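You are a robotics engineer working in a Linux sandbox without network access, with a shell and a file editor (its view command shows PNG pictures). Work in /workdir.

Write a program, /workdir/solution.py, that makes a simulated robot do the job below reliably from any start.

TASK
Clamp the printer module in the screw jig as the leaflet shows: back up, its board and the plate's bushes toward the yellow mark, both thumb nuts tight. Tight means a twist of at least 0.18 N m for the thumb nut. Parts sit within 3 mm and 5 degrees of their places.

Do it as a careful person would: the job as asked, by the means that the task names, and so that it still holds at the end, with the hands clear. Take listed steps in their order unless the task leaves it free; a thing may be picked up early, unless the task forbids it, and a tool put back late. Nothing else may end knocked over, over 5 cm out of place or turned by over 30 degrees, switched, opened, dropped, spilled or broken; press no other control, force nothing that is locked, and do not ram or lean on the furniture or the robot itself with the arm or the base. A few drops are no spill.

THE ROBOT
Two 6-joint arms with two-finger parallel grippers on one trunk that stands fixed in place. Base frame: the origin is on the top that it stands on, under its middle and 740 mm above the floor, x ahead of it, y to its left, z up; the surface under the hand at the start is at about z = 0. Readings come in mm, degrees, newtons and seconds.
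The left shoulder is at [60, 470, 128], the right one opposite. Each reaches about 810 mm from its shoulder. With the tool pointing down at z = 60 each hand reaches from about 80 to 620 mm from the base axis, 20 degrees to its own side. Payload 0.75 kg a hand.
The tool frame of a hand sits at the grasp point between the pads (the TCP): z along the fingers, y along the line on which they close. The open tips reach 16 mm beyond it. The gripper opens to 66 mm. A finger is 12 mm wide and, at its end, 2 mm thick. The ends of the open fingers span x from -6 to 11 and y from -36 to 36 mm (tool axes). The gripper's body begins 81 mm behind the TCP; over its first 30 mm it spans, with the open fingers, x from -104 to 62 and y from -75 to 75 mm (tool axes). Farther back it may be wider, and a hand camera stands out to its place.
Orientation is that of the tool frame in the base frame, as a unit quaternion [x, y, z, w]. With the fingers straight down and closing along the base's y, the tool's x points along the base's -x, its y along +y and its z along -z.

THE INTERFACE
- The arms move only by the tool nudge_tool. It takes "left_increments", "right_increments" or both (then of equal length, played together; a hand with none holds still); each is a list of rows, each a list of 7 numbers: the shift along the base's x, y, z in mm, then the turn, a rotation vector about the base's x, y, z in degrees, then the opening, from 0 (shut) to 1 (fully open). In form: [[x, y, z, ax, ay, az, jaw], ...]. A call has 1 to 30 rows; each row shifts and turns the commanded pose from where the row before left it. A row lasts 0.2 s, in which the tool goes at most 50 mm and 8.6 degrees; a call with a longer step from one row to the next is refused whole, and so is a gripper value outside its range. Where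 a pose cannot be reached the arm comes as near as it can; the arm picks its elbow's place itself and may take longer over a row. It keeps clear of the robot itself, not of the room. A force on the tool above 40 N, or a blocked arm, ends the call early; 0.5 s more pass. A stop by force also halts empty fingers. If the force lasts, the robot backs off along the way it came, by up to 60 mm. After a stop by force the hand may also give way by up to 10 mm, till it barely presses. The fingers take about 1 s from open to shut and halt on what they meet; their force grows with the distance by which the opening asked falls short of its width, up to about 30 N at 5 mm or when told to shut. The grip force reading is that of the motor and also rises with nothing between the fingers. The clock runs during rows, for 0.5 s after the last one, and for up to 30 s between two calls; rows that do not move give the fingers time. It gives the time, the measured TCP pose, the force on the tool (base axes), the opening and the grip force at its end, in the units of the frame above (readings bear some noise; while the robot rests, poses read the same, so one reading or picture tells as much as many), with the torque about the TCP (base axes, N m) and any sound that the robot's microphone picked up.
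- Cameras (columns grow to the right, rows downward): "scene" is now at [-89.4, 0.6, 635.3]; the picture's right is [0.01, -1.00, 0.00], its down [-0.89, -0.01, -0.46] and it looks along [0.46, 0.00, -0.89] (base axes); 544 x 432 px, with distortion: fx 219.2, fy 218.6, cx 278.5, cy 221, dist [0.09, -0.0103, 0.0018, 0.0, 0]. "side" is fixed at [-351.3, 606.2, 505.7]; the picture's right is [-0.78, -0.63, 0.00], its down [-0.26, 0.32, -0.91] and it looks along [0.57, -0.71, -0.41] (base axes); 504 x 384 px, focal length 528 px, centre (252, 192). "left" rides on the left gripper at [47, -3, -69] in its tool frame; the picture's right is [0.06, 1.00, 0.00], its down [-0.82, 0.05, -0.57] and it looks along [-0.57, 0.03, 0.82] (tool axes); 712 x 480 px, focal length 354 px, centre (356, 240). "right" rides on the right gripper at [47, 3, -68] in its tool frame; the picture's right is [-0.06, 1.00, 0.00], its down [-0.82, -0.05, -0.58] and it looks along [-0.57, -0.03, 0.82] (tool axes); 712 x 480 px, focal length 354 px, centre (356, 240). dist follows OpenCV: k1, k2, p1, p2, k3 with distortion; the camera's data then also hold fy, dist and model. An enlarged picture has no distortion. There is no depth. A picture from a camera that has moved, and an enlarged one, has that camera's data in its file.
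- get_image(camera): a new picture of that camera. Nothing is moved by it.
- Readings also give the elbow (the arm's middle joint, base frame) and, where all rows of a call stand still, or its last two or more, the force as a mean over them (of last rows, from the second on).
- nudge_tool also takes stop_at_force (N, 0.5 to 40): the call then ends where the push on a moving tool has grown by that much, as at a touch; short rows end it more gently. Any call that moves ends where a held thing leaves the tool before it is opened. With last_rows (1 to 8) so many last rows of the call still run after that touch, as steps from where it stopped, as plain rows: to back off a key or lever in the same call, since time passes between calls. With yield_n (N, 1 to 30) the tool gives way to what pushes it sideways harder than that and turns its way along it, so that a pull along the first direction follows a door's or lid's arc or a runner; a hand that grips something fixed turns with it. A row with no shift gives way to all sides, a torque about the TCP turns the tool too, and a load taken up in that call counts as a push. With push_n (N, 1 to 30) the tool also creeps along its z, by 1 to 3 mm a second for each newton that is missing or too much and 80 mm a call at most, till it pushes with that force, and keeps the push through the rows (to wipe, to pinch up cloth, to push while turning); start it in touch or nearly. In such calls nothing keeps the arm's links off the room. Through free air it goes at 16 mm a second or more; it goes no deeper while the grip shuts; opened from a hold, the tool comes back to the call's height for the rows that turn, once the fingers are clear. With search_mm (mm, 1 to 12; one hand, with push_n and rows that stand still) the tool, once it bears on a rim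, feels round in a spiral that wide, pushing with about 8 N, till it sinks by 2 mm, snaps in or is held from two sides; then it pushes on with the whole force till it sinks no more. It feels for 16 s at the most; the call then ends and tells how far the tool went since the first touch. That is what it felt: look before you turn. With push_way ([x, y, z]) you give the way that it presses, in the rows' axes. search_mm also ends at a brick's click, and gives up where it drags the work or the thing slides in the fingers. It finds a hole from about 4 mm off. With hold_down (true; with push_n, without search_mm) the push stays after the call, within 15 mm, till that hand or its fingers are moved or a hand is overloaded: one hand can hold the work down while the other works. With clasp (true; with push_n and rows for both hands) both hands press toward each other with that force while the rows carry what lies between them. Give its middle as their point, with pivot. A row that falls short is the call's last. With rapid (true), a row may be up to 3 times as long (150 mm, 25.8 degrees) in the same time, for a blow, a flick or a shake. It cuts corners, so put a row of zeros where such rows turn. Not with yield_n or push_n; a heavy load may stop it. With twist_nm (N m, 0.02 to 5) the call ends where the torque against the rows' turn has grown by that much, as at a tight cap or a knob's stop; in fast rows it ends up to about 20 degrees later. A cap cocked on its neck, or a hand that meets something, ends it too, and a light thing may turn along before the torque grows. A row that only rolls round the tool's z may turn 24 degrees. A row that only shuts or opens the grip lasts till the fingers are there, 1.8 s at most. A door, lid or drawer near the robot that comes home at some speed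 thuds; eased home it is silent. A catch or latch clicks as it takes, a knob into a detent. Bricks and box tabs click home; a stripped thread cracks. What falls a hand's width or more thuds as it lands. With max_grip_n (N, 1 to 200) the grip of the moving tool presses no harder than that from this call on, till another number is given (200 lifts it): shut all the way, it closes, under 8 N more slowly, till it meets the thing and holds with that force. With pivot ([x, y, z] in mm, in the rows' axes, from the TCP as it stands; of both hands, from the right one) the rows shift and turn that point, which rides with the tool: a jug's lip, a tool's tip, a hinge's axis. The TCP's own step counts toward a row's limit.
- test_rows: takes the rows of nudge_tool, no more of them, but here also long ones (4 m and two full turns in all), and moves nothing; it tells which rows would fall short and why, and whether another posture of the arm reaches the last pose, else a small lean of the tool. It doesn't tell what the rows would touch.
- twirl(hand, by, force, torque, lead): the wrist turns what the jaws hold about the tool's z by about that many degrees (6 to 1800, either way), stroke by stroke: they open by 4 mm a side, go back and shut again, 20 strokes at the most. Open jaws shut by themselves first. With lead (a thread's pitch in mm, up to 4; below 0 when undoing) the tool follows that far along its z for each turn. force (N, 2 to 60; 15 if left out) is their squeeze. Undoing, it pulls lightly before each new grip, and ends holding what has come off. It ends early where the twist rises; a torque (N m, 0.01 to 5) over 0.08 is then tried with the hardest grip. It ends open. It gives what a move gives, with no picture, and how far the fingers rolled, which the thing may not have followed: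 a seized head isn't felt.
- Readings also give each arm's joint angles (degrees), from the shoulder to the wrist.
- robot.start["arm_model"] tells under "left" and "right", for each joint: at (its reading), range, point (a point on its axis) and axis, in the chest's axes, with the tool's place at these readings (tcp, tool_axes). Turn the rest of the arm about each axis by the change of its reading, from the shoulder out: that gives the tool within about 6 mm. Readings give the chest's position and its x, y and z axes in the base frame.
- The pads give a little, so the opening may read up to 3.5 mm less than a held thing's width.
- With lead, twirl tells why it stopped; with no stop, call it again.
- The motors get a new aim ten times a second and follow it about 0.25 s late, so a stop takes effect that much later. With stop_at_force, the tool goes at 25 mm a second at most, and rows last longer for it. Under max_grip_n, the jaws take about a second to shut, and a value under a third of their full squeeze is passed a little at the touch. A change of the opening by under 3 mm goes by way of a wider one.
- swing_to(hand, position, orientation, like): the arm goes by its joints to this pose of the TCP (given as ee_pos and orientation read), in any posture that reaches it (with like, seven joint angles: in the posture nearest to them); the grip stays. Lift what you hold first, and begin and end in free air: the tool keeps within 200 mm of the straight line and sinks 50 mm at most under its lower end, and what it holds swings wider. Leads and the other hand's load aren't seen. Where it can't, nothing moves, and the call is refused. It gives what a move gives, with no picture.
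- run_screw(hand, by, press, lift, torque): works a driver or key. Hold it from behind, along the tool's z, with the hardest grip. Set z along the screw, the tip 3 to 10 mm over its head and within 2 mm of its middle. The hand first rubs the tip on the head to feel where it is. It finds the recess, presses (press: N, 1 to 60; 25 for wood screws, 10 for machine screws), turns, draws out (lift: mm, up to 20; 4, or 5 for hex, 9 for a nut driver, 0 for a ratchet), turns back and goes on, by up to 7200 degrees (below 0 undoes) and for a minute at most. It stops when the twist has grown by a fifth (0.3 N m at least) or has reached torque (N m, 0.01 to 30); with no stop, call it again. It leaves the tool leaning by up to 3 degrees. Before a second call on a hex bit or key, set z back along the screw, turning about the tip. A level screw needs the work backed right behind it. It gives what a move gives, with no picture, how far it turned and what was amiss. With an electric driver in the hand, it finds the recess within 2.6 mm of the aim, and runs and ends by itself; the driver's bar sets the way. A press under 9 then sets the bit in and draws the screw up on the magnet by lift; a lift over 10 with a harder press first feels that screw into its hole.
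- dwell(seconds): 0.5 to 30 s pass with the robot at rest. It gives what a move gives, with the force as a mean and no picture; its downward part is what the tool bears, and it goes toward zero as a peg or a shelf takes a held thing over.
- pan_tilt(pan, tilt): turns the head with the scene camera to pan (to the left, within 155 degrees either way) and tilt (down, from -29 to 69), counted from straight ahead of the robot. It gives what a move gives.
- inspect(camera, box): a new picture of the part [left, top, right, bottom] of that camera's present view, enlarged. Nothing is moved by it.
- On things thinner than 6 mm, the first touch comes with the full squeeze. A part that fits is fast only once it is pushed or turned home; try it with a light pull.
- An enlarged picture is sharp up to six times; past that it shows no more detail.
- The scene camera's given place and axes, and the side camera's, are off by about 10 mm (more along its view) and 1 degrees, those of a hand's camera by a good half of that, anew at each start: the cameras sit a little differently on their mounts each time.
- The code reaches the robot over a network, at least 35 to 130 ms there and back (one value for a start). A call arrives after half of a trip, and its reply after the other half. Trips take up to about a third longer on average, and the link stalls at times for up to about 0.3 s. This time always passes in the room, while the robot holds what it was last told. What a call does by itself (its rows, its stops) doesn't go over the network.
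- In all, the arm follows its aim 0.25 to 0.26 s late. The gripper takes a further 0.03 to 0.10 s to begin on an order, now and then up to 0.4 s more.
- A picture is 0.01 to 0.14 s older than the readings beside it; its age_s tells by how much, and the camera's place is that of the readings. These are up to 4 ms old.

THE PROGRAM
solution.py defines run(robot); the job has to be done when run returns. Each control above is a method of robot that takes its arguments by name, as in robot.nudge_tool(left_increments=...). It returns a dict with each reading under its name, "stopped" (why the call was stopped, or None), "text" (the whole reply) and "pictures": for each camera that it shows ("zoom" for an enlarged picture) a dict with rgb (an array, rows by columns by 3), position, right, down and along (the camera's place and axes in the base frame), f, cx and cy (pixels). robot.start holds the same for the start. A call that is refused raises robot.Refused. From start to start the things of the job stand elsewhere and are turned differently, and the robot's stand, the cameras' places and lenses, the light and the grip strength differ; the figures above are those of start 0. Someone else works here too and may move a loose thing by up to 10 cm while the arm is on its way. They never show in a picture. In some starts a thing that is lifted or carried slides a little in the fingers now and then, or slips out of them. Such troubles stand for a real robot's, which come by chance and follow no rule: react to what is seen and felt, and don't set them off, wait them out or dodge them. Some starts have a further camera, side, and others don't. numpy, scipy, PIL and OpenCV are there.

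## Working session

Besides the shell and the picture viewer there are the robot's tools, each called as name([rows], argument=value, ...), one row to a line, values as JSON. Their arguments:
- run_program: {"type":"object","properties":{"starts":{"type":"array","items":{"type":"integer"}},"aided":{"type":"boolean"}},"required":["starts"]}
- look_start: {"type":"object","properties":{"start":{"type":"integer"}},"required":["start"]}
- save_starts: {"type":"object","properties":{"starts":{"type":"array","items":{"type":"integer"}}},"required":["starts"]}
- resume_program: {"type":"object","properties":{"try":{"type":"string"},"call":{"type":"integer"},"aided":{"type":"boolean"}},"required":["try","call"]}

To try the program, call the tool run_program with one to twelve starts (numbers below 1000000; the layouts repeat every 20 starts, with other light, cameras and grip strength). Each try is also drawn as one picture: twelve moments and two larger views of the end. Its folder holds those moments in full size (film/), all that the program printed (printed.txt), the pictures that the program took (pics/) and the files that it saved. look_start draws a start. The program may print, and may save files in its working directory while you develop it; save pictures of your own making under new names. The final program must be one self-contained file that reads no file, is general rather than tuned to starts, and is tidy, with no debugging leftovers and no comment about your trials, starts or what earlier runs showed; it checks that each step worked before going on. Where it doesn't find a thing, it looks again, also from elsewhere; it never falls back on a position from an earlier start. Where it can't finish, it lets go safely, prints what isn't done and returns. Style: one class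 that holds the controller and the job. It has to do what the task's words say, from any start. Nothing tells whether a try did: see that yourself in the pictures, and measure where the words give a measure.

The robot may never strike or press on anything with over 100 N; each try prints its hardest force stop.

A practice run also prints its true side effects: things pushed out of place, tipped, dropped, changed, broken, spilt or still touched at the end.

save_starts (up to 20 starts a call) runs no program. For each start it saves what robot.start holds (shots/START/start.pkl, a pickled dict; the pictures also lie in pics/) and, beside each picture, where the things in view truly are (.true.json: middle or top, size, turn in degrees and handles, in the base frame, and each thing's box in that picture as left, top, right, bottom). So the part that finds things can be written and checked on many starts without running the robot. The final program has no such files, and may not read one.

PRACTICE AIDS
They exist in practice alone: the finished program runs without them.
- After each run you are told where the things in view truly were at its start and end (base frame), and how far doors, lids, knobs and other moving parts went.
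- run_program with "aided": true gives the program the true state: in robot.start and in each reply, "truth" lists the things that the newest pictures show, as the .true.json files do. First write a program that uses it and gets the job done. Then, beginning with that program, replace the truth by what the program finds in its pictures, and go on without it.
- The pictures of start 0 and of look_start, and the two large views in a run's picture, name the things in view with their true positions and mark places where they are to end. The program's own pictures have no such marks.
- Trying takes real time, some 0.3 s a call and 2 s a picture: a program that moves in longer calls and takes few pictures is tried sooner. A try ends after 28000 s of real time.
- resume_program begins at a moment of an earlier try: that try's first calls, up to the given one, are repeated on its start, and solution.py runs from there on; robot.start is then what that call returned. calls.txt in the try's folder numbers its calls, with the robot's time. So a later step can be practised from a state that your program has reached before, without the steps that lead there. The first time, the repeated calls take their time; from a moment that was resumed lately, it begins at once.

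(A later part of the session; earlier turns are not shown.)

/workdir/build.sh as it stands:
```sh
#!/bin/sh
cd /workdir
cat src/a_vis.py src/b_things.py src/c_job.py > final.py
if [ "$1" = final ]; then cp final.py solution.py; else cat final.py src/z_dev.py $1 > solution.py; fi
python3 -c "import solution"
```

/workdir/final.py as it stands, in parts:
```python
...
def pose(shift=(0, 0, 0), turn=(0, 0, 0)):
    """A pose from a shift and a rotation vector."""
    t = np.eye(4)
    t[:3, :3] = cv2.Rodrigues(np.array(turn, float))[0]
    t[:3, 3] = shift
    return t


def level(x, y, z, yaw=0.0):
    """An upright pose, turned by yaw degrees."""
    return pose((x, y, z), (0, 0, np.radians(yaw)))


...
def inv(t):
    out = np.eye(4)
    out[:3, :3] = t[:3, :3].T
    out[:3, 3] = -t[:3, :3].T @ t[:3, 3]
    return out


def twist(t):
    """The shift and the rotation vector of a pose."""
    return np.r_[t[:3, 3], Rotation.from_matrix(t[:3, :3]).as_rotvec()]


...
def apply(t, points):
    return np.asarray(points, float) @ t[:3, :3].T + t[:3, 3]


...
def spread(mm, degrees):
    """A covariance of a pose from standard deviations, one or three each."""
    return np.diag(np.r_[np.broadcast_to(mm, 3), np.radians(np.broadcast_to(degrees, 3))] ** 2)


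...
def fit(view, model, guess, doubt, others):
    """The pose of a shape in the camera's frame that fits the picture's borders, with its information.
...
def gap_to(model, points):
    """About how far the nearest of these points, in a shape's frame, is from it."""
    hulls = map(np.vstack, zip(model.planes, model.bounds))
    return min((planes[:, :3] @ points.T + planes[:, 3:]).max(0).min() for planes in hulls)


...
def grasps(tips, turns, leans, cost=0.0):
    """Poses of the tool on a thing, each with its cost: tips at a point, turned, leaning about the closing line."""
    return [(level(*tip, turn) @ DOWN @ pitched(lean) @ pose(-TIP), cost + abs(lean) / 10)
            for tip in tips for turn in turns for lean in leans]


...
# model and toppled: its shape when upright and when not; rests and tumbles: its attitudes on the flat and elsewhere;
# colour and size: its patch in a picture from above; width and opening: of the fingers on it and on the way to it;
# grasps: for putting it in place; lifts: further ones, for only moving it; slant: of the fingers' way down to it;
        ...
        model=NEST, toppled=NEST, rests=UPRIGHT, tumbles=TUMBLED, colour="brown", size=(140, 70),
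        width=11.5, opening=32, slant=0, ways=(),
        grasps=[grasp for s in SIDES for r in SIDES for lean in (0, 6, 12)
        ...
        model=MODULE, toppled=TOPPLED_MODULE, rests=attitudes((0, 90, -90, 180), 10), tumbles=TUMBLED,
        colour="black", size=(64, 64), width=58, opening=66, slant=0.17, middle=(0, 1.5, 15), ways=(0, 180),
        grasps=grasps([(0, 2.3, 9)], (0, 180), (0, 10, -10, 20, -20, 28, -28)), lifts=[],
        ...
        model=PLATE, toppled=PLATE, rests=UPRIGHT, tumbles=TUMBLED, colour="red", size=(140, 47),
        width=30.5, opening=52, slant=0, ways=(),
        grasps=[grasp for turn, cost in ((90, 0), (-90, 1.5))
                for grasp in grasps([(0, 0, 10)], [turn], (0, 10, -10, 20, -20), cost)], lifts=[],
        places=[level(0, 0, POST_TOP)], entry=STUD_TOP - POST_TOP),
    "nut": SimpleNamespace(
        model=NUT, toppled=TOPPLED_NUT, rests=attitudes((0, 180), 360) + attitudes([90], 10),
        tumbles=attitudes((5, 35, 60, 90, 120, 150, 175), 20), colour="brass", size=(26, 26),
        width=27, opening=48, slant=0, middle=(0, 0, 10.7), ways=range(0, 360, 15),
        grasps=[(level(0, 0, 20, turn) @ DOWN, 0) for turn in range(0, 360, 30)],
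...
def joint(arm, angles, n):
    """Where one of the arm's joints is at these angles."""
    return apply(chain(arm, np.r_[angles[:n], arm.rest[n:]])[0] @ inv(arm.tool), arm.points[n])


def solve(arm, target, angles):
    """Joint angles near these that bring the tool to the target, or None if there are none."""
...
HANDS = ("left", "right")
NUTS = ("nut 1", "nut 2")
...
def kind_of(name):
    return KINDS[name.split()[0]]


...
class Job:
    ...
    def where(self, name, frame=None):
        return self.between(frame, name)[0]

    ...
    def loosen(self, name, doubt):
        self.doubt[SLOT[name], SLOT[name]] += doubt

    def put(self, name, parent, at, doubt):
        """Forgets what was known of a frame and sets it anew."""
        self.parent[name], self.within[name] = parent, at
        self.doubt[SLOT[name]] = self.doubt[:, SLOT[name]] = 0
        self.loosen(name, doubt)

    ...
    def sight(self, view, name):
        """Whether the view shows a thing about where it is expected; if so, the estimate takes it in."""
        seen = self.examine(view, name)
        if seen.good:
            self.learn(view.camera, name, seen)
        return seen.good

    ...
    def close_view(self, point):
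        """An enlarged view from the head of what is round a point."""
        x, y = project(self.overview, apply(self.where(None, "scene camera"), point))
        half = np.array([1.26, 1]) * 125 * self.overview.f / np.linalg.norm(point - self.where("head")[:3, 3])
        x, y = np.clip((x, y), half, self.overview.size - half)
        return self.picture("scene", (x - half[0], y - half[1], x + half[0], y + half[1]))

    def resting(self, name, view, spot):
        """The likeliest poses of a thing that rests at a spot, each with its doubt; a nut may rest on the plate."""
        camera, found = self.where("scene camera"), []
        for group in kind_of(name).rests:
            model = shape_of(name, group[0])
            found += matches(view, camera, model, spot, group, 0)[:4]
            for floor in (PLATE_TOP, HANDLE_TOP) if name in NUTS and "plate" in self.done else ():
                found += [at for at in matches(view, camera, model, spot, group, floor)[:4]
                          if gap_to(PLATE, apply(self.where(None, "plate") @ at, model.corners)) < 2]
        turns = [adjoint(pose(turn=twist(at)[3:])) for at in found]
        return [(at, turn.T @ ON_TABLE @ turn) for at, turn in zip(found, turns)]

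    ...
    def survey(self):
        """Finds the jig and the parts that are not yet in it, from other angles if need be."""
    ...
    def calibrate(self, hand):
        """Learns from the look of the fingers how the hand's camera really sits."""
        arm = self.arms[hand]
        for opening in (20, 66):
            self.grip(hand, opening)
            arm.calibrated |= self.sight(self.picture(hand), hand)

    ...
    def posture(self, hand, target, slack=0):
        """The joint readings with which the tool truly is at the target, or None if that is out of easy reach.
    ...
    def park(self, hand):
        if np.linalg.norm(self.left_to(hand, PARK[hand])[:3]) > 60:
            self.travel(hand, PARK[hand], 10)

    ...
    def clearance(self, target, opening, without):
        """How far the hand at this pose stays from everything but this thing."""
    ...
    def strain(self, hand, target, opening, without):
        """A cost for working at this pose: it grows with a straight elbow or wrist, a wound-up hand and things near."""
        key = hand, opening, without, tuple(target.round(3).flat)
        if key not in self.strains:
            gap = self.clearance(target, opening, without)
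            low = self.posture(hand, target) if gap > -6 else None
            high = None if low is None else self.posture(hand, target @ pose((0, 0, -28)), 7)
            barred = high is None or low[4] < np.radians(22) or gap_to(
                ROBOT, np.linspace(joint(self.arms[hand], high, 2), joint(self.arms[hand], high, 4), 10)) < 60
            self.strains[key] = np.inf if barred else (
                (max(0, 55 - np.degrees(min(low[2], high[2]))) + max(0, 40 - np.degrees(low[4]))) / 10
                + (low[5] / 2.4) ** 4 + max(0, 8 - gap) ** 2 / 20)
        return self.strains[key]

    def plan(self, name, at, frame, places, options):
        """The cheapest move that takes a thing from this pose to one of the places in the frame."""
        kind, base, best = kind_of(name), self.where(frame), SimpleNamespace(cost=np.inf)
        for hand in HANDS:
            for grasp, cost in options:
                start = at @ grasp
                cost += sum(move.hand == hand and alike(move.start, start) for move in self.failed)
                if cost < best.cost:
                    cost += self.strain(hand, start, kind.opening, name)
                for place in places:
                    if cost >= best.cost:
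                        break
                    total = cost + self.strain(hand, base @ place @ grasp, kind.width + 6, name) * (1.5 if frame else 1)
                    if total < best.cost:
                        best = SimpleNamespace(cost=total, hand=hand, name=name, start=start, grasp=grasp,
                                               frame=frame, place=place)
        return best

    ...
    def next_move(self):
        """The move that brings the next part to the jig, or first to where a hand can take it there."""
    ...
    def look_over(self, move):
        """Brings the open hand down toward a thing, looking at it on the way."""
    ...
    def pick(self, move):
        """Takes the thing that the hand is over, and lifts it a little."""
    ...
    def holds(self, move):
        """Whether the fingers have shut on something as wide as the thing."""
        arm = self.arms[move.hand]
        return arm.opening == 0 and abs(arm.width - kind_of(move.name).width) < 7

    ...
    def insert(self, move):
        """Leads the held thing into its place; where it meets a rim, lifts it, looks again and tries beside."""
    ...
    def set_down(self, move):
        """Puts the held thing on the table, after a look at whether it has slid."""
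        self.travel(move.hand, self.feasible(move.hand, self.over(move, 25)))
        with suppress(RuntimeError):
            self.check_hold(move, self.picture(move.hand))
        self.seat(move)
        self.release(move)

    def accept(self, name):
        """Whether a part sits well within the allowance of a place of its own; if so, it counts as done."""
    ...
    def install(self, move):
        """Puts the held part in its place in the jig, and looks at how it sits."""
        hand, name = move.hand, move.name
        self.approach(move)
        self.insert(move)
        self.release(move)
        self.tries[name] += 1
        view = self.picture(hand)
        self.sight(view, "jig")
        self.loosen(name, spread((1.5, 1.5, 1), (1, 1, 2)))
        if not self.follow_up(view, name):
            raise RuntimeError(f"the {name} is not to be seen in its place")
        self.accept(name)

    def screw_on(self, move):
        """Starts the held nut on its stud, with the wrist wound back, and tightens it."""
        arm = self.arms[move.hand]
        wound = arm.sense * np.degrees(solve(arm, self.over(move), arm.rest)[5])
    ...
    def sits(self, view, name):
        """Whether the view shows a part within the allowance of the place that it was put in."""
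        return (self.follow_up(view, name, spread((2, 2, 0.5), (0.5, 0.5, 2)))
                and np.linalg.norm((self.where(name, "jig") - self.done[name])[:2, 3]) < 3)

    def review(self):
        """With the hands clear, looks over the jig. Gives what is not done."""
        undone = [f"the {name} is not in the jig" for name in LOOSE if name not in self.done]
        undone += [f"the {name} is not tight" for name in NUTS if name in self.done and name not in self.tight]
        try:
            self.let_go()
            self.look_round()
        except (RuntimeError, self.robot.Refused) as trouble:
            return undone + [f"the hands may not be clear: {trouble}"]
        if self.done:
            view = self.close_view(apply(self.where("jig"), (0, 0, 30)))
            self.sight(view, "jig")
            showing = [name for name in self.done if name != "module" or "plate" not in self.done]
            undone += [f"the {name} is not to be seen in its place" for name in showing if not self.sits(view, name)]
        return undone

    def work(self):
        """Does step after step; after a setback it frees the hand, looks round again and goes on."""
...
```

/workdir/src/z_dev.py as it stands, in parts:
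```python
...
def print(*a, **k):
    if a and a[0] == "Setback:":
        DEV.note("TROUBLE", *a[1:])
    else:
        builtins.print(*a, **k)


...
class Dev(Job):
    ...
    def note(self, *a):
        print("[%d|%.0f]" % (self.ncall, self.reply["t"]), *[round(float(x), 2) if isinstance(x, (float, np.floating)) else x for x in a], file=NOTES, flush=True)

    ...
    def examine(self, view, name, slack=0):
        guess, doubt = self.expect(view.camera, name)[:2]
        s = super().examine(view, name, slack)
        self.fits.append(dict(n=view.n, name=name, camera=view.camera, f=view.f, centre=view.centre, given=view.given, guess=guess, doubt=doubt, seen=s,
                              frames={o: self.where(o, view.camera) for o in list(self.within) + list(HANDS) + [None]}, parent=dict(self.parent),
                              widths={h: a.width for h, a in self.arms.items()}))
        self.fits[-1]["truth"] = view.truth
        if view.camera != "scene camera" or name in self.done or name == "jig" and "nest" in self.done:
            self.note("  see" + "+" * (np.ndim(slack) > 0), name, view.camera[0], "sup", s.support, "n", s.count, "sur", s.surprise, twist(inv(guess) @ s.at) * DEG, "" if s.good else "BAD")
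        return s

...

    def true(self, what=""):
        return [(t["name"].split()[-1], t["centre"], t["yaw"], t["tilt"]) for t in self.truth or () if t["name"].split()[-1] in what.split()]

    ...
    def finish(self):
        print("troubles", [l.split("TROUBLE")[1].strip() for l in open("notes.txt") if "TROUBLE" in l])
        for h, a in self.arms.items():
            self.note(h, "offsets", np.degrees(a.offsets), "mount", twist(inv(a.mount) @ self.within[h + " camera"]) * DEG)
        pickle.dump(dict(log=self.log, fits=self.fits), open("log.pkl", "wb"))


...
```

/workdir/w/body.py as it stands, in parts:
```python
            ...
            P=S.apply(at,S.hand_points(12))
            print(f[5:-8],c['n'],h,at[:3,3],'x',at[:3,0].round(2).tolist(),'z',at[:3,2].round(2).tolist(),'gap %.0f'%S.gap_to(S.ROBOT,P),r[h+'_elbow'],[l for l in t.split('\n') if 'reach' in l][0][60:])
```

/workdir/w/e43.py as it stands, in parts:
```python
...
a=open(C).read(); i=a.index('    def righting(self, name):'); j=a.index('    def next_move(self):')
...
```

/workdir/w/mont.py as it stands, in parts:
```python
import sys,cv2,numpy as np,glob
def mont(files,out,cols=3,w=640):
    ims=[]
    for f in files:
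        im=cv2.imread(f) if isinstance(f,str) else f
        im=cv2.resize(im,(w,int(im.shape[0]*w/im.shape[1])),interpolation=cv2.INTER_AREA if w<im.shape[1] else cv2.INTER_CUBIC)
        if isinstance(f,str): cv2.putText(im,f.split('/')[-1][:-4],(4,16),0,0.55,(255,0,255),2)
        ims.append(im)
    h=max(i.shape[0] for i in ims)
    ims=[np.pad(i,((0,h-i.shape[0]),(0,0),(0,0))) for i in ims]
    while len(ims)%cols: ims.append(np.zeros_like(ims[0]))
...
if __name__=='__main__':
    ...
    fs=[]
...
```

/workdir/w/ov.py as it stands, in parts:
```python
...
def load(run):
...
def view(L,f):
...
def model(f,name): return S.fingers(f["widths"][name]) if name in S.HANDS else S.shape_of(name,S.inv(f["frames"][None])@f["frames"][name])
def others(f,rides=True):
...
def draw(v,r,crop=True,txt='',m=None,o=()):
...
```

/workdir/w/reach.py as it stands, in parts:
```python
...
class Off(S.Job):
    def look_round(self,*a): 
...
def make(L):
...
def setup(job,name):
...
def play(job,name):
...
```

```bash
cd /workdir && cat > w/reach3.py <<'E'
import sys; sys.path.insert(0,'w')
from reach import *
out=sum([pickle.load(open(f,'rb')) for f in glob.glob(f'w/reacha_*.pkl')],[])
for x in out:
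    if x['ok']: continue
    job=make(x['L']); name=x['name']; setup(job,name); job.put(name,None,x['at'],S.spread(1,1)); k=S.kind_of(name)
    print(x['L'],name,x['at'][:2,3],'jig',job.where('jig')[:2,3],'leaflet',job.where('leaflet')[:2,3],[a.room for a in job.arms.values()])
    for hand in S.HANDS:
        arm=job.arms[hand]
        for g,c in k.grasps:
            t=x['at']@g; a=S.solve(arm,t,arm.rest); h=S.solve(arm,t@S.pose((0,0,-28)),arm.rest)
            if a is None: continue
            print('  ',hand,t[:3,0],t[:3,2],'gap %.0f'%job.clearance(t,k.opening,name),'q',np.degrees(a),'elbow',S.joint(arm,a,2),job.posture(hand,t) is not None, None if h is None else round(S.gap_to(S.ROBOT,np.linspace(S.joint(arm,h,2),S.joint(arm,h,4),10))))
print(np.degrees(arm.limits))
E
python3 w/reach3.py
```

```text
4 module [462.8  13.5] jig [ 312.7 -112.8] leaflet [ 504. -147.] [np.int64(680), np.int64(595)]
   left [ 0.1  1.  -0.2] [-0.  -0.2 -1. ] gap -11 q [ 46.   58.9  33.    7.6  81.6 -50. ] elbow [259.8 262.9 232.1] True 181
   left [ 0.1  0.9 -0.3] [-0.  -0.3 -0.9] gap -15 q [ 43.2  50.8  50.5  17.   67.1 -57.1] elbow [256.9 284.9 271.6] True 159
   left [ 0.1  0.9 -0.5] [-0.  -0.5 -0.9] gap -17 q [ 40.9  47.2  59.6  26.4  58.8 -65.4] elbow [256.9 299.2 288.2] True 174
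   left [-0.1 -1.   0.2] [-0.  -0.2 -1. ] gap -13 q [ 45.5  56.9  37.1   7.8  79.5 129.2] elbow [259.  267.4 241.9] True 177
   left [-0.1 -0.9  0.3] [-0.  -0.3 -0.9] gap -16 q [ 42.6  49.9  52.8  17.4  65.9 121.9] elbow [256.8 288.4 276.1] True 160
   left [-0.1 -0.9  0.5] [-0.  -0.5 -0.9] gap -18 q [ 40.4  46.7  61.4  27.   58.  113.4] elbow [257.3 302.  290.7] True 176
   right [0.1 1.  0.2] [ 0.   0.2 -1. ] gap -6 q [ 47.8  66.7  17.8   6.   87.4 143.1] elbow [ 260.8 -248.6  192.2] False None
   right [0.1 0.9 0.3] [ 0.   0.3 -0.9] gap -6 q [ 45.6  52.4  47.9  13.9  64.6 136.5] elbow [ 251.6 -274.4  264. ] True 162
   right [0.1 0.9 0.5] [ 0.   0.5 -0.9] gap -8 q [ 43.8  47.6  59.6  22.7  53.1 128.4] elbow [ 248.8 -289.   286.4] True 174
   right [-0.1 -0.9 -0.3] [ 0.   0.3 -0.9] gap -6 q [ 46.   53.9  44.5  13.5  66.4 -42.6] elbow [ 252.6 -270.4  256.6] True 166
   right [-0.1 -0.9 -0.5] [ 0.   0.5 -0.9] gap -7 q [ 44.2  48.5  57.2  22.   54.4 -50.3] elbow [ 249.2 -285.9  282.2] True 171
4 plate [ 107.9 -325.4] jig [ 312.7 -112.8] leaflet [ 504. -147.] [np.int64(680), np.int64(595)]
   right [ 0.9 -0.4  0. ] [ 0. -0. -1.] gap -23 q [ 73.  -24.6 156.4  -0.1  48.2 -82.5] elbow [  39.3 -537.7  425.7] True 124
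   right [ 0.9 -0.4  0.2] [ 0.2 -0.1 -1. ] gap -22 q [ 86.2 -21.5 155.2 -12.2  50.5 -61.2] elbow [  56.3 -524.8  429. ] True 119
   right [ 0.9 -0.4 -0.2] [-0.2  0.1 -1. ] gap -26 q [  58.9  -24.1  156.7   13.1   49.2 -105.3] elbow [  24.8 -528.3  426.4] True 121
   right [ 0.9 -0.4  0.3] [ 0.3 -0.1 -0.9] gap -22 q [ 97.1 -15.7 153.3 -20.8  55.1 -44.4] elbow [  62.9 -494.1  433. ] True 108
   right [ 0.9 -0.4 -0.3] [-0.3  0.1 -0.9] gap -21 q [  45.9  -20.   156.2   23.7   53.2 -125.5] elbow [  27.4 -503.7  430.4] True 110
   right [-0.9  0.4 -0. ] [ 0. -0. -1.] gap -23 q [ 70.4 -24.7 156.5   0.1  48.2  94.8] elbow [  35.9 -537.6  425.5] True 124
   right [-0.9  0.4  0.2] [-0.2  0.1 -1. ] gap -23 q [ 56.3 -23.5 156.7  13.1  49.2  72. ] elbow [  23.7 -524.5  426.9] True 119
   right [-0.9  0.4 -0.2] [ 0.2 -0.1 -1. ] gap -20 q [ 83.9 -22.3 155.5 -12.2  50.7 116.5] elbow [  53.6 -528.8  428.3] True 121
   right [-0.9  0.4  0.3] [-0.3  0.1 -0.9] gap -23 q [ 43.7 -18.9 156.   23.5  53.   52.3] elbow [  30.3 -498.5  431.2] True 108
   right [-0.9  0.4 -0.3] [ 0.3 -0.1 -0.9] gap -21 q [ 95.3 -17.  153.7 -21.1  55.4 133.7] elbow [  62.8 -500.7  432.4] True 110
4 plate [ 156.9 -361. ] jig [ 312.7 -112.8] leaflet [ 504. -147.] [np.int64(680), np.int64(595)]
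   right [ 0.9 -0.4  0. ] [ 0. -0. -1.] gap -24 q [  49.7  -26.5  157.7   -0.1   48.8 -105.7] elbow [   7.7 -531.9  423.1] True 124
   right [ 0.9 -0.4  0.2] [ 0.2 -0.1 -1. ] gap -29 q [ 64.7 -27.1 159.  -13.4  48.7 -81.9] elbow [  24.2 -545.6  422.4] True 119
   right [ 0.9 -0.4 -0.2] [-0.2  0.1 -1. ] gap -20 q [  36.6  -22.4  155.6   11.    52.2 -126. ] elbow [  12.1 -505.7  428.1] True 121
   right [ 0.9 -0.4  0.3] [ 0.3 -0.1 -0.9] gap -37 q [ 79.2 -23.5 159.4 -25.1  51.8 -59.3] elbow [  47.8 -533.9  427. ] True 108
   right [ 0.9 -0.4 -0.3] [-0.3  0.1 -0.9] gap -21 q [  26.4  -15.9  152.8   18.3   57.4 -141. ] elbow [  37.4 -481.4  433. ] True 110
   right [-0.9  0.4 -0. ] [ 0. -0. -1.] gap -23 q [ 47.1 -26.  157.4   0.   48.7  71.6] elbow [   6.8 -527.4  423.8] True 124
   right [-0.9  0.4  0.2] [-0.2  0.1 -1. ] gap -22 q [ 34.5 -21.4 155.1  10.9  52.   51.8] elbow [  15.5 -500.8  429.2] True 119
   right [-0.9  0.4 -0.2] [ 0.2 -0.1 -1. ] gap -27 q [ 61.8 -27.3 158.8 -13.3  48.6  95.2] elbow [  20.  -544.7  422.1] True 121
   right [-0.9  0.4  0.3] [-0.3  0.1 -0.9] gap -16 q [ 24.8 -14.5 152.3  18.1  57.   37.5] elbow [  43.8 -477.7  433.5] True 108
   right [-0.9  0.4 -0.3] [ 0.3 -0.1 -0.9] gap -35 q [ 76.7 -24.4 159.4 -25.2  51.9 118. ] elbow [  43.8 -538.2  425.9] True 110
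19 plate [ 184.4 -443.8] jig [211.6 -86.3] leaflet [411. -66.] [np.int64(680), np.int64(530)]
   right [ 1.  -0.1 -0. ] [-0. -0. -1.] gap -23 q [  12.4  -32.3  161.    -0.    51.2 -160.3] elbow [ -47.6 -493.6  413.4] True 124
   right [ 1.  -0.1  0.2] [ 0.2 -0.  -1. ] gap -43 q [  20.5  -42.6  166.5   -6.4   47.4 -148.3] elbow [ -89.4 -525.8  389.1] True 119
   right [ 1.  -0.1 -0.2] [-0.2  0.  -1. ] gap -13 q [   7.9  -22.4  155.5    3.1   56.5 -166.8] elbow [   1.3 -478.1  428.1] True 121
   right [ 0.9 -0.1  0.3] [ 0.3 -0.  -0.9] gap -64 q [  36.8  -52.5  171.7  -18.8   47.7 -124.7] elbow [-101.6 -590.9  358. ] False 108
   right [ 0.9 -0.1 -0.3] [-0.3  0.  -0.9] gap -7 q [   5.1  -12.9  150.     4.7   62.5 -170.6] elbow [  51.1 -470.8  433.8] False 110
   right [-1.   0.1  0. ] [-0. -0. -1.] gap -29 q [ 11.4 -30.4 160.    0.   50.5  18.7] elbow [ -38.8 -489.8  416.8] True 124
   right [-1.   0.1  0.2] [-0.2  0.  -1. ] gap -16 q [  7.2 -20.6 154.5   3.   55.9  12.6] elbow [  10.5 -476.3  429.8] True 119
   right [-1.   0.1 -0.2] [ 0.2 -0.  -1. ] gap -38 q [ 18.6 -40.7 165.5  -6.   46.4  29.7] elbow [ -82.8 -518.   394.3] True 121
   right [-0.9  0.1  0.3] [-0.3  0.  -0.9] gap -7 q [  4.7 -11.2 149.    4.6  61.9   9.1] elbow [  60.1 -470.   433.9] True 108
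   right [-0.9  0.1 -0.3] [ 0.3 -0.  -0.9] gap -49 q [ 32.8 -50.8 170.8 -17.8  45.9  51. ] elbow [-104.  -575.6  363.7] False 110
[[-175.  175.]
 [-104.   70.]
 [   2.  178.]
 [-175.  175.]
 [-105.  126.]
 [-175.  175.]]
```

```bash
cd /workdir && cp -r src src_046 && python3 - <<'E'
import sys; sys.path.insert(0,'w'); from ed import *
sub(B,"width=11.5, opening=32","widths=[11.5], opening=32")
sub(B,"width=58, opening=66","widths=[58], opening=66")
sub(B,"width=30.5, opening=52","widths=[30.5, 13], opening=52")
sub(B,"width=27, opening=48","widths=[27], opening=48")
sub(B,"its patch in a picture from above; width and opening: of the fingers on it and on the way to it;","its patch in a picture from above; widths and opening: of the fingers on it and on the way to it;")
sub(B,'''(0, 10, -10, 20, -20), cost)], lifts=[],
''','''(0, 10, -10, 20, -20), cost)],
        lifts=grasps([(0, 0, 11)], (0, 90, 180, -90), (15, -15, 28, -28, 36, -36), 1),
''')
sub(C,"return arm.opening == 0 and abs(arm.width - kind_of(move.name).width) < 7","return arm.opening == 0 and any(abs(arm.width - width) < 7 for width in kind_of(move.name).widths)")
sub(C,"""                    total = cost + self.strain(hand, base @ place @ grasp, kind.width + 6, name) * (1.5 if frame else 1)
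""","""                    end = base @ place @ grasp
                    total = cost + self.strain(hand, end, kind.widths[0] + 6, name) * (1.5 if frame else 1)
""")
E
./build.sh; cat > w/reach4.py <<'E'
import sys; sys.path.insert(0,'w')
from reach import *
out=sum([pickle.load(open(f,'rb')) for f in glob.glob(f'w/reacha_*.pkl')],[])
for x in out:
    w=max([s[1] for s in x['seq'] if s!='FAIL' and s!='LOOP'],default=99)
    if w<4: continue
    job=make(x['L']); name=x['name']; setup(job,name); job.put(name,None,x['at'],S.spread(1,1)); job.look_round()
    t=time.time()
    try: m=job.next_move(); d=(m.name,m.start[:3,0],m.start[:3,2],'gap %.0f'%job.clearance(m.start,S.kind_of(name).opening,name))
    except RuntimeError: d=()
    print(x['L'],name,x['at'][:2,3],x['seq'],'->',play(job,name)[0],*d,'%.1fs'%(time.time()-t))
E
python3 w/reach4.py
```

```text
14 plate [ 108.  -342.9] [('r', 9.2, 'J')] -> [('r', 3.8, [156.0, -45.0]), ('r', 0.0, 'J')] plate [ 0.2 -0.9  0.5] [ 0.1 -0.5 -0.9] gap 10 5.3s
9 plate [ 202.8 -403.9] [('r', 4.0, 'J')] -> [('r', 4.0, 'J')] plate [-0.9  0.1  0.3] [-0.3  0.1 -0.9] gap 11 0.4s
11 nut 2 [334.4  83. ] [('l', 4.2, 'J')] -> [('l', 4.2, 'J')] nut 1 [-0.5 -0.9  0. ] [-0.  0. -1.] gap 7 5.3s
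2 nest [ 22.2 111.2] [('l', 4.1, 'J')] -> [('l', 4.1, 'J')] nest [-0.5 -0.8  0.1] [-0.1 -0.1 -1. ] gap 12 6.7s
4 nest [277.2 112.2] [('r', 4.0, 'J')] -> [('r', 4.0, 'J')] nest [-0.8  0.5  0.1] [-0.1  0.1 -1. ] gap 12 1.0s
4 module [462.8  13.5] ['FAIL'] -> ['FAIL'] 9.4s
4 plate [ 107.9 -325.4] ['FAIL'] -> [('r', 2.5, [147.0, 0.0]), ('r', 0.4, 'J')] plate [-0.4 -0.9  0.3] [-0.1 -0.2 -1. ] gap 13 4.8s
4 plate [ 156.9 -361. ] ['FAIL'] -> [('r', 3.8, [147.0, 0.0]), ('r', 0.0, 'J')] plate [-0.4 -0.8  0.5] [-0.2 -0.4 -0.9] gap 12 5.5s
4 plate [ 146.  -324.4] [('r', 10.7, 'J')] -> [('r', 2.5, [147.0, 0.0]), ('r', 0.4, 'J')] plate [-0.4 -0.9  0.3] [-0.1 -0.2 -1. ] gap 13 5.3s
8 module [462.1 121.3] [('l', 7.3, 'J')] -> [('l', 7.3, 'J')] module [ 0.  1. -0.] [ 0. -0. -1.] gap -4 5.1s
19 plate [ 184.4 -443.8] ['FAIL'] -> [('r', 4.1, [183.0, 102.0]), ('r', 2.1, 'J')] plate [-0.9  0.1  0.5] [-0.5  0.1 -0.9] gap 8 4.6s
```

View /workdir/runs/046_start4004/pics/338_scene.png

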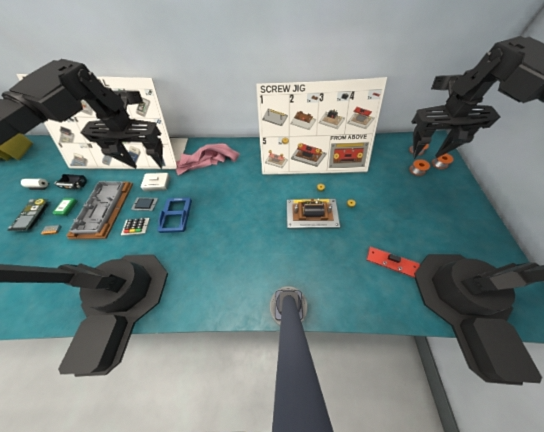

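```bash
cd /workdir && python3 - <<'E'
import sys; sys.path.insert(0,'w'); from ed import *
sub(C,"if gap > -6 else None","if gap > -9 else None")
E
./build.sh; cat > w/j1.py <<'E'
import sys; sys.path.insert(0,'w'); sys.path.insert(0,'.')
from ov import *
np.set_printoptions(precision=2,suppress=True,linewidth=200)
DEG=np.array([1,1,1,57.3,57.3,57.3])
L=load(sys.argv[1]); ims=[]
for f in L['fits']:
    if f['name']!='jig' or f['camera']=='scene camera' or not int(sys.argv[2])<=f['n']<=int(sys.argv[3]): continue
    v=view(L,f); m=model(f,'jig')
    r=S.fit(v,m,f['guess'],f['doubt']+S.spread(.6,.5),others(f)); r2=S.fit(v,m,f['guess'],f['doubt']+S.spread(3,2),others(f))
    print(f['n'],'%.2f %d'%(r.support,r.count),S.twist(S.inv(f['guess'])@r.at)*DEG,'| %.2f %d'%(r2.support,r2.count),S.twist(S.inv(f['guess'])@r2.at)*DEG,'sd',np.sqrt(np.diag(f['doubt']))*DEG)
    ims.append(draw(v,r2,crop=False,txt='%d %.2f'%(f['n'],r2.support),m=m,o=others(f)))
mont(ims,'w/m.png',2,700)
E
python3 w/j1.py 046_start4004 130 160
```

```text
136 0.73 32 [ 0.76 -7.28 -3.84 -0.42  0.28 -0.36] | 0.70 31 [ 0.65 -7.64 -2.83  0.26  0.5   0.43] sd [3.67 4.52 5.03 0.57 0.67 0.69]
138 0.79 82 [-1.58 -3.05 -0.34 -0.2   0.06 -0.28] | 0.86 88 [-2.75 -1.27  2.19  0.36 -0.5   0.18] sd [2.15 2.7  3.3  0.46 0.48 0.51]
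140 1.00 32 [ 0.77 -1.54  1.05 -0.03 -0.14 -0.11] | 1.00 32 [ 0.34 -1.62  1.75 -0.18 -0.28  0.33] sd [1.57 2.16 2.47 0.38 0.4  0.37]
144 1.00 72 [ 0.1  -0.09  0.34 -0.03  0.03  0.23] | 1.00 73 [-0.02 -0.18  0.23  0.03 -0.09  0.34] sd [1.59 1.63 1.83 0.36 0.4  0.4 ]
146 1.00 72 [-0.08 -0.09 -0.   -0.01  0.05  0.08] | 1.00 74 [-0.69 -0.12 -0.15 -0.16 -0.09  0.2 ] sd [1.09 0.62 0.95 0.35 0.27 0.25]
158 0.85 234 [-0.46  0.46 -0.65  0.07 -0.22  0.02] | 0.92 264 [-2.31  0.26 -0.15  0.7  -1.16  0.63] sd [2.02 2.4  2.65 0.42 0.41 0.35]
```

View /workdir/w/m.png

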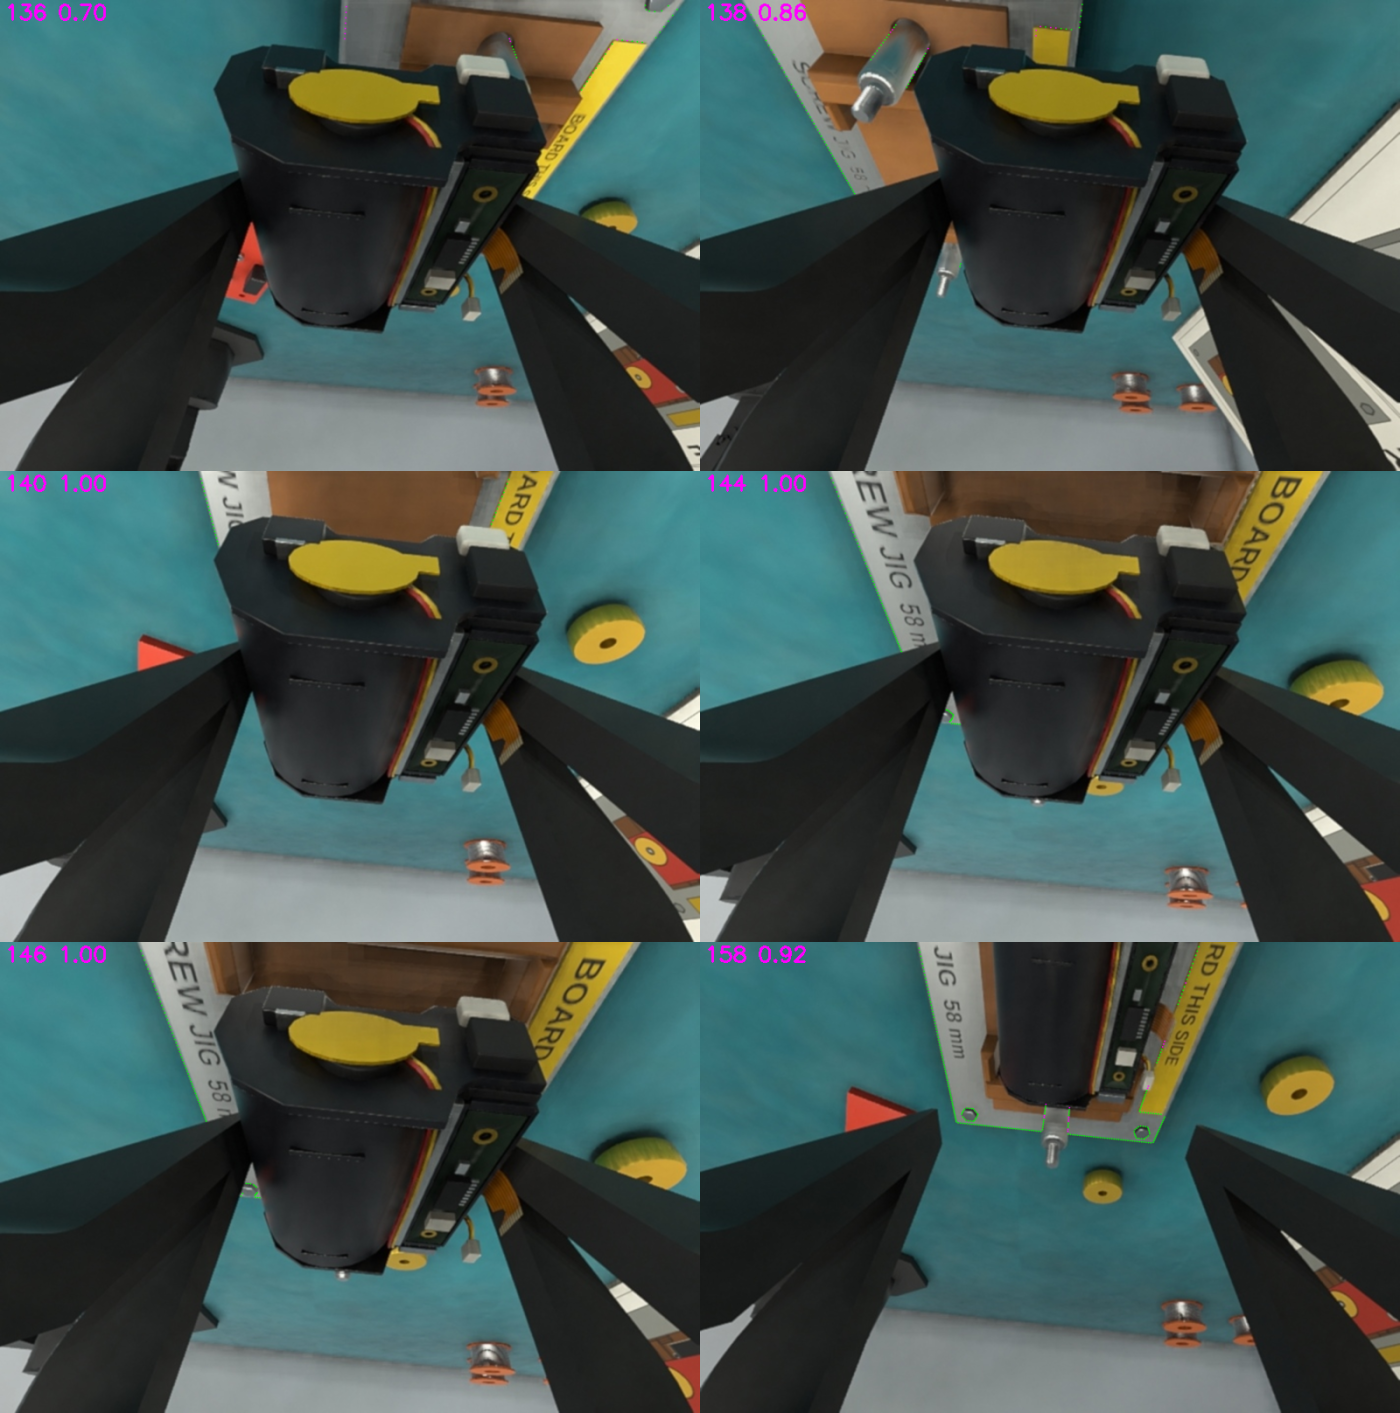

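```bash
cd /workdir && cat > w/j2.py <<'E'
import sys,re; sys.path.insert(0,'w'); sys.path.insert(0,'.')
from ov import *
np.set_printoptions(precision=1,suppress=True,linewidth=200)
DEG=np.array([1,1,1,57.3,57.3,57.3])
rows=[]
for d in sorted(glob.glob('runs/046_*')+glob.glob('runs/039_*')+glob.glob('runs/038_*')):
    if not os.path.exists(d+'/log.pkl') or not glob.glob(d+'/v*.jpg'): continue
    L=load(d[5:]); notes=open(d+'/notes.txt').read()
    for n,name,off in re.findall(r'\[(\d+)\|\d+\] placed (module) \w+ \[([^\]]*)\]',notes):
        fs=[f for f in L['fits'] if f['n']==int(n)]
        fj=[f for f in fs if f['name']=='jig']; fm=[f for f in fs if f['name']==name]
        if not fj or not fm: continue
        f,g=fj[0],fm[-1]; v=view(L,f)
        r2=S.fit(v,model(f,'jig'),f['guess'],f['doubt']+S.spread(3,1.5),others(f))
        guess=r2.at@S.kind_of(name).places[0]
        m2=S.fit(v,model(g,name),guess,S.spread((2,2,.6),(.7,.7,2)),others(g))
        o=S.twist(S.inv(guess)@m2.at)*DEG
        print(d[5:],n,'jig %.2f -> %.2f'%(f['seen'].support,r2.support),S.twist(S.inv(f['seen'].at)@r2.at)*DEG,'was',np.array(off.split(),float),'now %.2f'%m2.support,o)
E
python3 w/j2.py
```

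```text
038_start3000 134 jig 0.98 -> 0.98 [-0.5  0.   0.2  0.2 -0.4  0.1] was [-0.7  0.3  1.3  0.2  0.   0.3] now 0.93 [ 0.7  0.4  0.6 -0.2  0.   0.2]
038_start3001 111 jig 0.96 -> 0.91 [-0.2  0.4  0.7 -0.4 -0.7  0.3] was [ 2.4  0.7  1.3  0.8 -0.4 -0.1] now 0.88 [ 2.2 -0.4 -0.1  0.1  0.  -0.6]
038_start3001 118 jig 0.99 -> 0.98 [-0.   0.  -0.  -0.1 -0.   0. ] was [ 2.3  0.3  1.   0.5 -0.5 -0.3] now 0.84 [ 1.9  0.1  0.5 -0.  -0.  -0.2]
038_start3001 149 jig 0.98 -> 0.99 [ 0. -0. -0. -0.  0. -0.] was [ 1.2 -0.   0.9  0.1 -0.1 -0.1] now 0.91 [ 1.1 -0.1  0.4 -0.3 -0.  -0. ]
038_start3002 118 jig 0.98 -> 0.99 [-0.2  0.  -0.1  0.1 -0.3  0. ] was [-1.8 -0.6  1.1  0.3  0.4 -0.2] now 0.96 [-0.8 -0.6  0.3 -0.2  0.1 -0.1]
038_start3002 127 jig 1.00 -> 1.00 [ 0.  0. -0. -0.  0. -0.] was [-1.6 -0.7  0.9  0.2  0.1 -0.1] now 0.88 [-1.8 -0.8  0.6  0.   0.1  0. ]
038_start3003 132 jig 0.96 -> 0.96 [ 0.1  0.2 -0.7 -0.  -0.4 -0.1] was [-0.5 -0.9  0.9  0.2  0.4 -0.1] now 0.96 [ 0.3 -1.   0.5 -0.1  0.2 -0. ]
038_start3004 112 jig 0.95 -> 0.93 [-0.  0.  0. -0.  0. -0.] was [-1.2 -0.6  0.5 -0.6  0.5 -0. ] now 0.96 [-1.  -0.4 -0.1 -0.   0.1 -0. ]
038_start3005 128 jig 0.97 -> 0.97 [-0.2 -0.  -0.   0.1 -0.2  0. ] was [-0.6  0.2  0.5  0.3  0.  -0.2] now 0.93 [ 0.2  0.4  0.1  0.1 -0.  -0.4]
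038_start3006 119 jig 0.96 -> 0.96 [-0.1 -0.  -0.   0.  -0.1  0. ] was [-0.3  0.4  1.2 -0.1  0.3  0.3] now 0.93 [ 0.4  0.5  0.4 -0.3  0.1  0.2]
038_start3007 106 jig 0.97 -> 0.97 [-0.1  0.   0.   0.  -0.1  0. ] was [-0.9 -1.1  0.7 -0.3 -0.  -0.1] now 0.92 [-0.3 -0.6 -0.2  0.3  0.1  0. ]
038_start3013 107 jig 0.97 -> 0.97 [-0.5  0.   0.2  0.3 -0.4  0.1] was [-0.9  0.   0.9  0.  -0.2  0. ] now 0.93 [ 0.1  0.1  0.3 -0.2  0.1 -0.2]
038_start3017 145 jig 0.97 -> 0.98 [-0.1 -0.  -0.1  0.1 -0.1  0.1] was [-0.6 -0.9  0.7 -0.1  0.3  0.1] now 0.91 [ 0.2 -0.8  0.2 -0.3  0.2  0.1]
038_start3019 104 jig 0.97 -> 0.96 [-0.1 -0.  -0.1  0.1 -0.1  0. ] was [-0.1  0.7  0.5  0.2  0.4 -0.1] now 0.97 [ 0.8  0.7  0.1 -0.1  0.1 -0.2]
038_start3033 104 jig 0.97 -> 0.98 [-0.1 -0.  -0.1 -0.  -0.1  0. ] was [-0.4  0.1  1.3  0.1  0.1  0.3] now 0.92 [ 0.4  0.   0.5 -0.2  0.   0.3]
039_start3108 111 jig 0.96 -> 0.97 [-0.6  0.   0.2  0.2 -0.4  0.1] was [-0.4 -0.3  1.6  0.3 -0.1  0.1] now 0.96 [ 1.3 -0.1  0.5 -0.1 -0.  -0.2]
039_start3109 110 jig 0.96 -> 0.96 [-0. -0.  0.  0. -0.  0.] was [-0.1 -0.   0.5  0.3  0.1 -0. ] now 0.97 [ 0.   0.1  0.3  0.   0.2 -0.1]
039_start3110 113 jig 0.98 -> 0.98 [-0.  -0.  -0.1  0.1 -0.1  0. ] was [0.3 1.2 1.3 0.2 0.1 0. ] now 0.94 [ 0.9  1.3  0.7 -0.3 -0.   0. ]
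039_start3111 124 jig 0.97 -> 0.97 [-0.2 -0.   0.   0.1 -0.2  0. ] was [-2.4  1.   0.7  0.2  0.1  0.1] now 0.95 [-1.5  1.1  0.2  0.1  0.  -0. ]
039_start3111 134 jig 0.98 -> 0.98 [ 0.1  0.   0.   0.   0.  -0. ] was [-2.2  0.9  0.7  0.1 -0.1  0.2] now 0.87 [-2.3  0.9  0.6 -0.  -0.2  0.4]
039_start3111 172 jig 1.00 -> 1.00 [ 0.1 -0.  -0.1 -0.1 -0.1  0. ] was [  7.2   0.9   9.4  -2.4 -14.  -19.7] now 0.10 [ 0.3  1.1  0.1 -0.  -0.   0. ]
039_start3112 110 jig 0.94 -> 0.93 [-0.3  0.   0.1  0.1 -0.2  0.1] was [-0.7 -0.6  0.5  0.  -0.1  0.1] now 0.91 [-0.1 -0.6  0.2 -0.1  0.1 -0.1]
039_start3114 114 jig 0.98 -> 0.97 [ 0.  0.  0. -0.  0. -0.] was [ 0.7  0.6  1.  -0.1  0.2  0.9] now 0.94 [ 1.   0.5  0.5 -0.2  0.   0.9]
039_start3115 127 jig 0.95 -> 0.94 [-0.1 -0.2 -0.3  0.2 -0.3  0.1] was [ 0.3 -0.7  0.2  0.4  0.1 -0.1] now 0.90 [ 1.3 -0.4  0.  -0.1  0.1 -0.3]
039_start3116 125 jig 0.97 -> 0.97 [-0.2  0.   0.   0.1 -0.2  0. ] was [ 0.2 -0.1  1.   0.2  0.2  0. ] now 0.90 [ 1.1  0.1  0.5 -0.1  0.2 -0. ]
039_start3118 116 jig 0.98 -> 0.98 [-0.1 -0.  -0.   0.  -0.1  0. ] was [-0.6 -0.7  1.4  0.   0.1  0. ] now 0.95 [ 0.2 -0.5  0.8 -0.2 -0.  -0. ]
039_start3120 116 jig 0.97 -> 0.97 [-0.1  0.   0.   0.1 -0.1  0. ] was [-1.5  0.6  0.5  0.2  0.2  0.2] now 0.94 [-1.   0.6  0.   0.1 -0.   0.1]
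039_start3121 110 jig 0.99 -> 0.98 [ 0.1  0.2 -0.7 -0.1 -0.4 -0.2] was [-0.2  0.4 -0.1  0.1 -0.2 -0.1] now 0.96 [ 0.1  0.1  0.3 -0.  -0.1  0. ]
039_start3122 153 jig 0.95 -> 0.96 [-0.1 -0.   0.   0.1 -0.1  0. ] was [-1.3 -0.3  0.5  0.1  0.3  0.5] now 0.90 [-0.7 -0.2  0.2 -0.1  0.1  0.4]
046_start4000 114 jig 0.98 -> 0.98 [-0.1 -0.  -0.1  0.  -0.2  0. ] was [ 0.4 -0.1  0.3  0.  -0.1  0. ] now 0.93 [ 1.  -0.   0.2 -0.1  0.1 -0. ]
046_start4001 104 jig 0.96 -> 0.97 [ 0.1 -0.1 -0.2  0.1 -0.1  0.1] was [ 0.2 -0.5  0.2 -0.   0.1 -0. ] now 0.96 [ 0.4 -0.3  0.1 -0.1 -0.  -0.1]
046_start4002 106 jig 0.97 -> 0.98 [-0.1  0.1 -0.4  0.  -0.4 -0. ] was [0.6 1.3 1.2 0.5 0.3 0.1] now 0.93 [ 1.8  1.3  0.5 -0.1  0.1  0.1]
046_start4003 102 jig 0.97 -> 0.98 [-0.2 -0.  -0.1  0.  -0.3 -0. ] was [-1.4 -1.   1.3  0.1  0.1  0. ] now 0.94 [-0.4 -0.8  0.5 -0.1 -0.   0.1]
046_start4004 158 jig 0.86 -> 0.91 [-1.7 -0.1  0.3  0.6 -1.   0.5] was [ 0.3  0.5  0.9  0.5 -0.7  0.5] now 0.95 [ 3.   0.8  0.3  0.   0.  -0.2]
046_start4005 123 jig 0.97 -> 0.98 [-0.  -0.2 -0.5  0.2 -0.4  0.2] was [ 0.2  0.3  0.   0.2 -0.3 -0.3] now 0.92 [ 0.7  0.8  0.3 -0.1 -0.  -0.6]
046_start4006 96 jig 0.96 -> 0.96 [-0.1 -0.  -0.   0.1 -0.1  0. ] was [-1.1 -0.4  1.4  0.   0.1  0.2] now 0.92 [-0.2 -0.1  0.6 -0.2 -0.1  0.3]
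046_start4007 188 jig 0.96 -> 0.96 [-0.1  0.  -0.   0.  -0.1  0. ] was [-1.1  0.7  0.4  0.2 -0.   0.1] now 0.91 [-0.6  0.9  0.   0.   0.   0.1]
046_start4008 111 jig 0.94 -> 0.95 [ 0.2  0.  -0.1 -0.2  0.2 -0.1] was [-0.8 -0.   0.7  0.2  0.8 -0.1] now 0.90 [-0.8 -0.7 -0.1 -0.2  0.2  0.2]
046_start4009 249 jig 0.97 -> 0.97 [-0.2  0.   0.1  0.1 -0.1  0. ] was [-0.6  0.3  0.9  0.1  0.2  0.1] now 0.93 [ 0.   0.5  0.3 -0.1  0.2  0. ]
046_start4010 135 jig 0.97 -> 0.97 [-0.1  0.  -0.1  0.1 -0.1  0. ] was [-0.4  0.   0.6  0.4  0.1 -0. ] now 0.92 [ 0.3  0.1  0.2  0.   0.  -0. ]
046_start4011 106 jig 0.97 -> 0.98 [-0.2 -0.  -0.   0.1 -0.3  0. ] was [0.5 1.2 1.4 0.5 0.  0.1] now 0.87 [ 1.9  1.3  0.6 -0.2  0.   0.1]
```

```bash
cd /workdir && python3 - <<'E'
import sys; sys.path.insert(0,'w'); from ed import *
sub(C,'''    def resting(self, name, view, spot):
''','''    def jig_view(self):
        """An enlarged view of the jig from the head, which the estimate takes in."""
        view = self.close_view(apply(self.where("jig"), (0, 0, 30)))
        self.sight(view, "jig")
        return view

    def resting(self, name, view, spot):
''')
sub(C,'''            view = self.close_view(apply(self.where("jig"), (0, 0, 30)))
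            self.sight(view, "jig")
            showing =''','''            view = self.jig_view()
            showing =''')
sub(C,'''        """Puts the held part in its place in the jig, and looks at how it sits."""''','''        """Puts the held part in its place and looks at how it sits; along the jig the head sees that best."""''')
sub(C,'''            raise RuntimeError(f"the {name} is not to be seen in its place")
        self.accept(name)
''','''            raise RuntimeError(f"the {name} is not to be seen in its place")
        self.park(hand)
        self.loosen(name, spread((1.5, 0, 0), 0))
        self.sight(self.jig_view(), name)
        self.accept(name)
''')
sub(Z,'''if view.camera != "scene camera" or name in self.done or name == "jig" and "nest" in self.done:''','''if view.camera != "scene camera" or name in self.done or name == "jig" and "nest" in self.done or self.parent.get(name) == "jig":''')
sub(Z,'''    def true(self, what=""):''','''    def jig_view(self):
        if self.move and self.move.name in self.within and self.move.name not in NUTS:
            self.note("handsaw", self.move.name, min([twist(inv(p) @ self.where(self.move.name, "jig")) * DEG for p in kind_of(self.move.name).places], key=np.linalg.norm))
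        return super().jig_view()

    def true(self, what=""):''')
E
cat > src/x8.py <<'E'


def run(robot):
    """dev: first lays the plate beside the right shoulder, then does the job"""
    job, name = Dev(robot), "plate"
    kind = kind_of(name)
    try:
        job.survey()
        for h in HANDS:
            job.calibrate(h)
        at = job.where(name)
        yaw = np.degrees(np.arctan2(at[1, 0], at[0, 0]))
        x, y = (150, -350) if at[1, 3] > -380 else (192, -440)
        places = [level(x, y, 0, t) for t in ((65, -115) if y > -400 else (83, -97))]
        m = job.plan(name, at, None, places, kind.grasps + kind.lifts)
        job.note("TROUBLE", "laying", m.cost, x, y)
        job.look_over(m); job.pick(m); job.set_down(m)
        job.work()
    except Exception:
        print(traceback.format_exc())
    job.finish()
E
./build.sh src/x8.py
```

```text
(no output)
```

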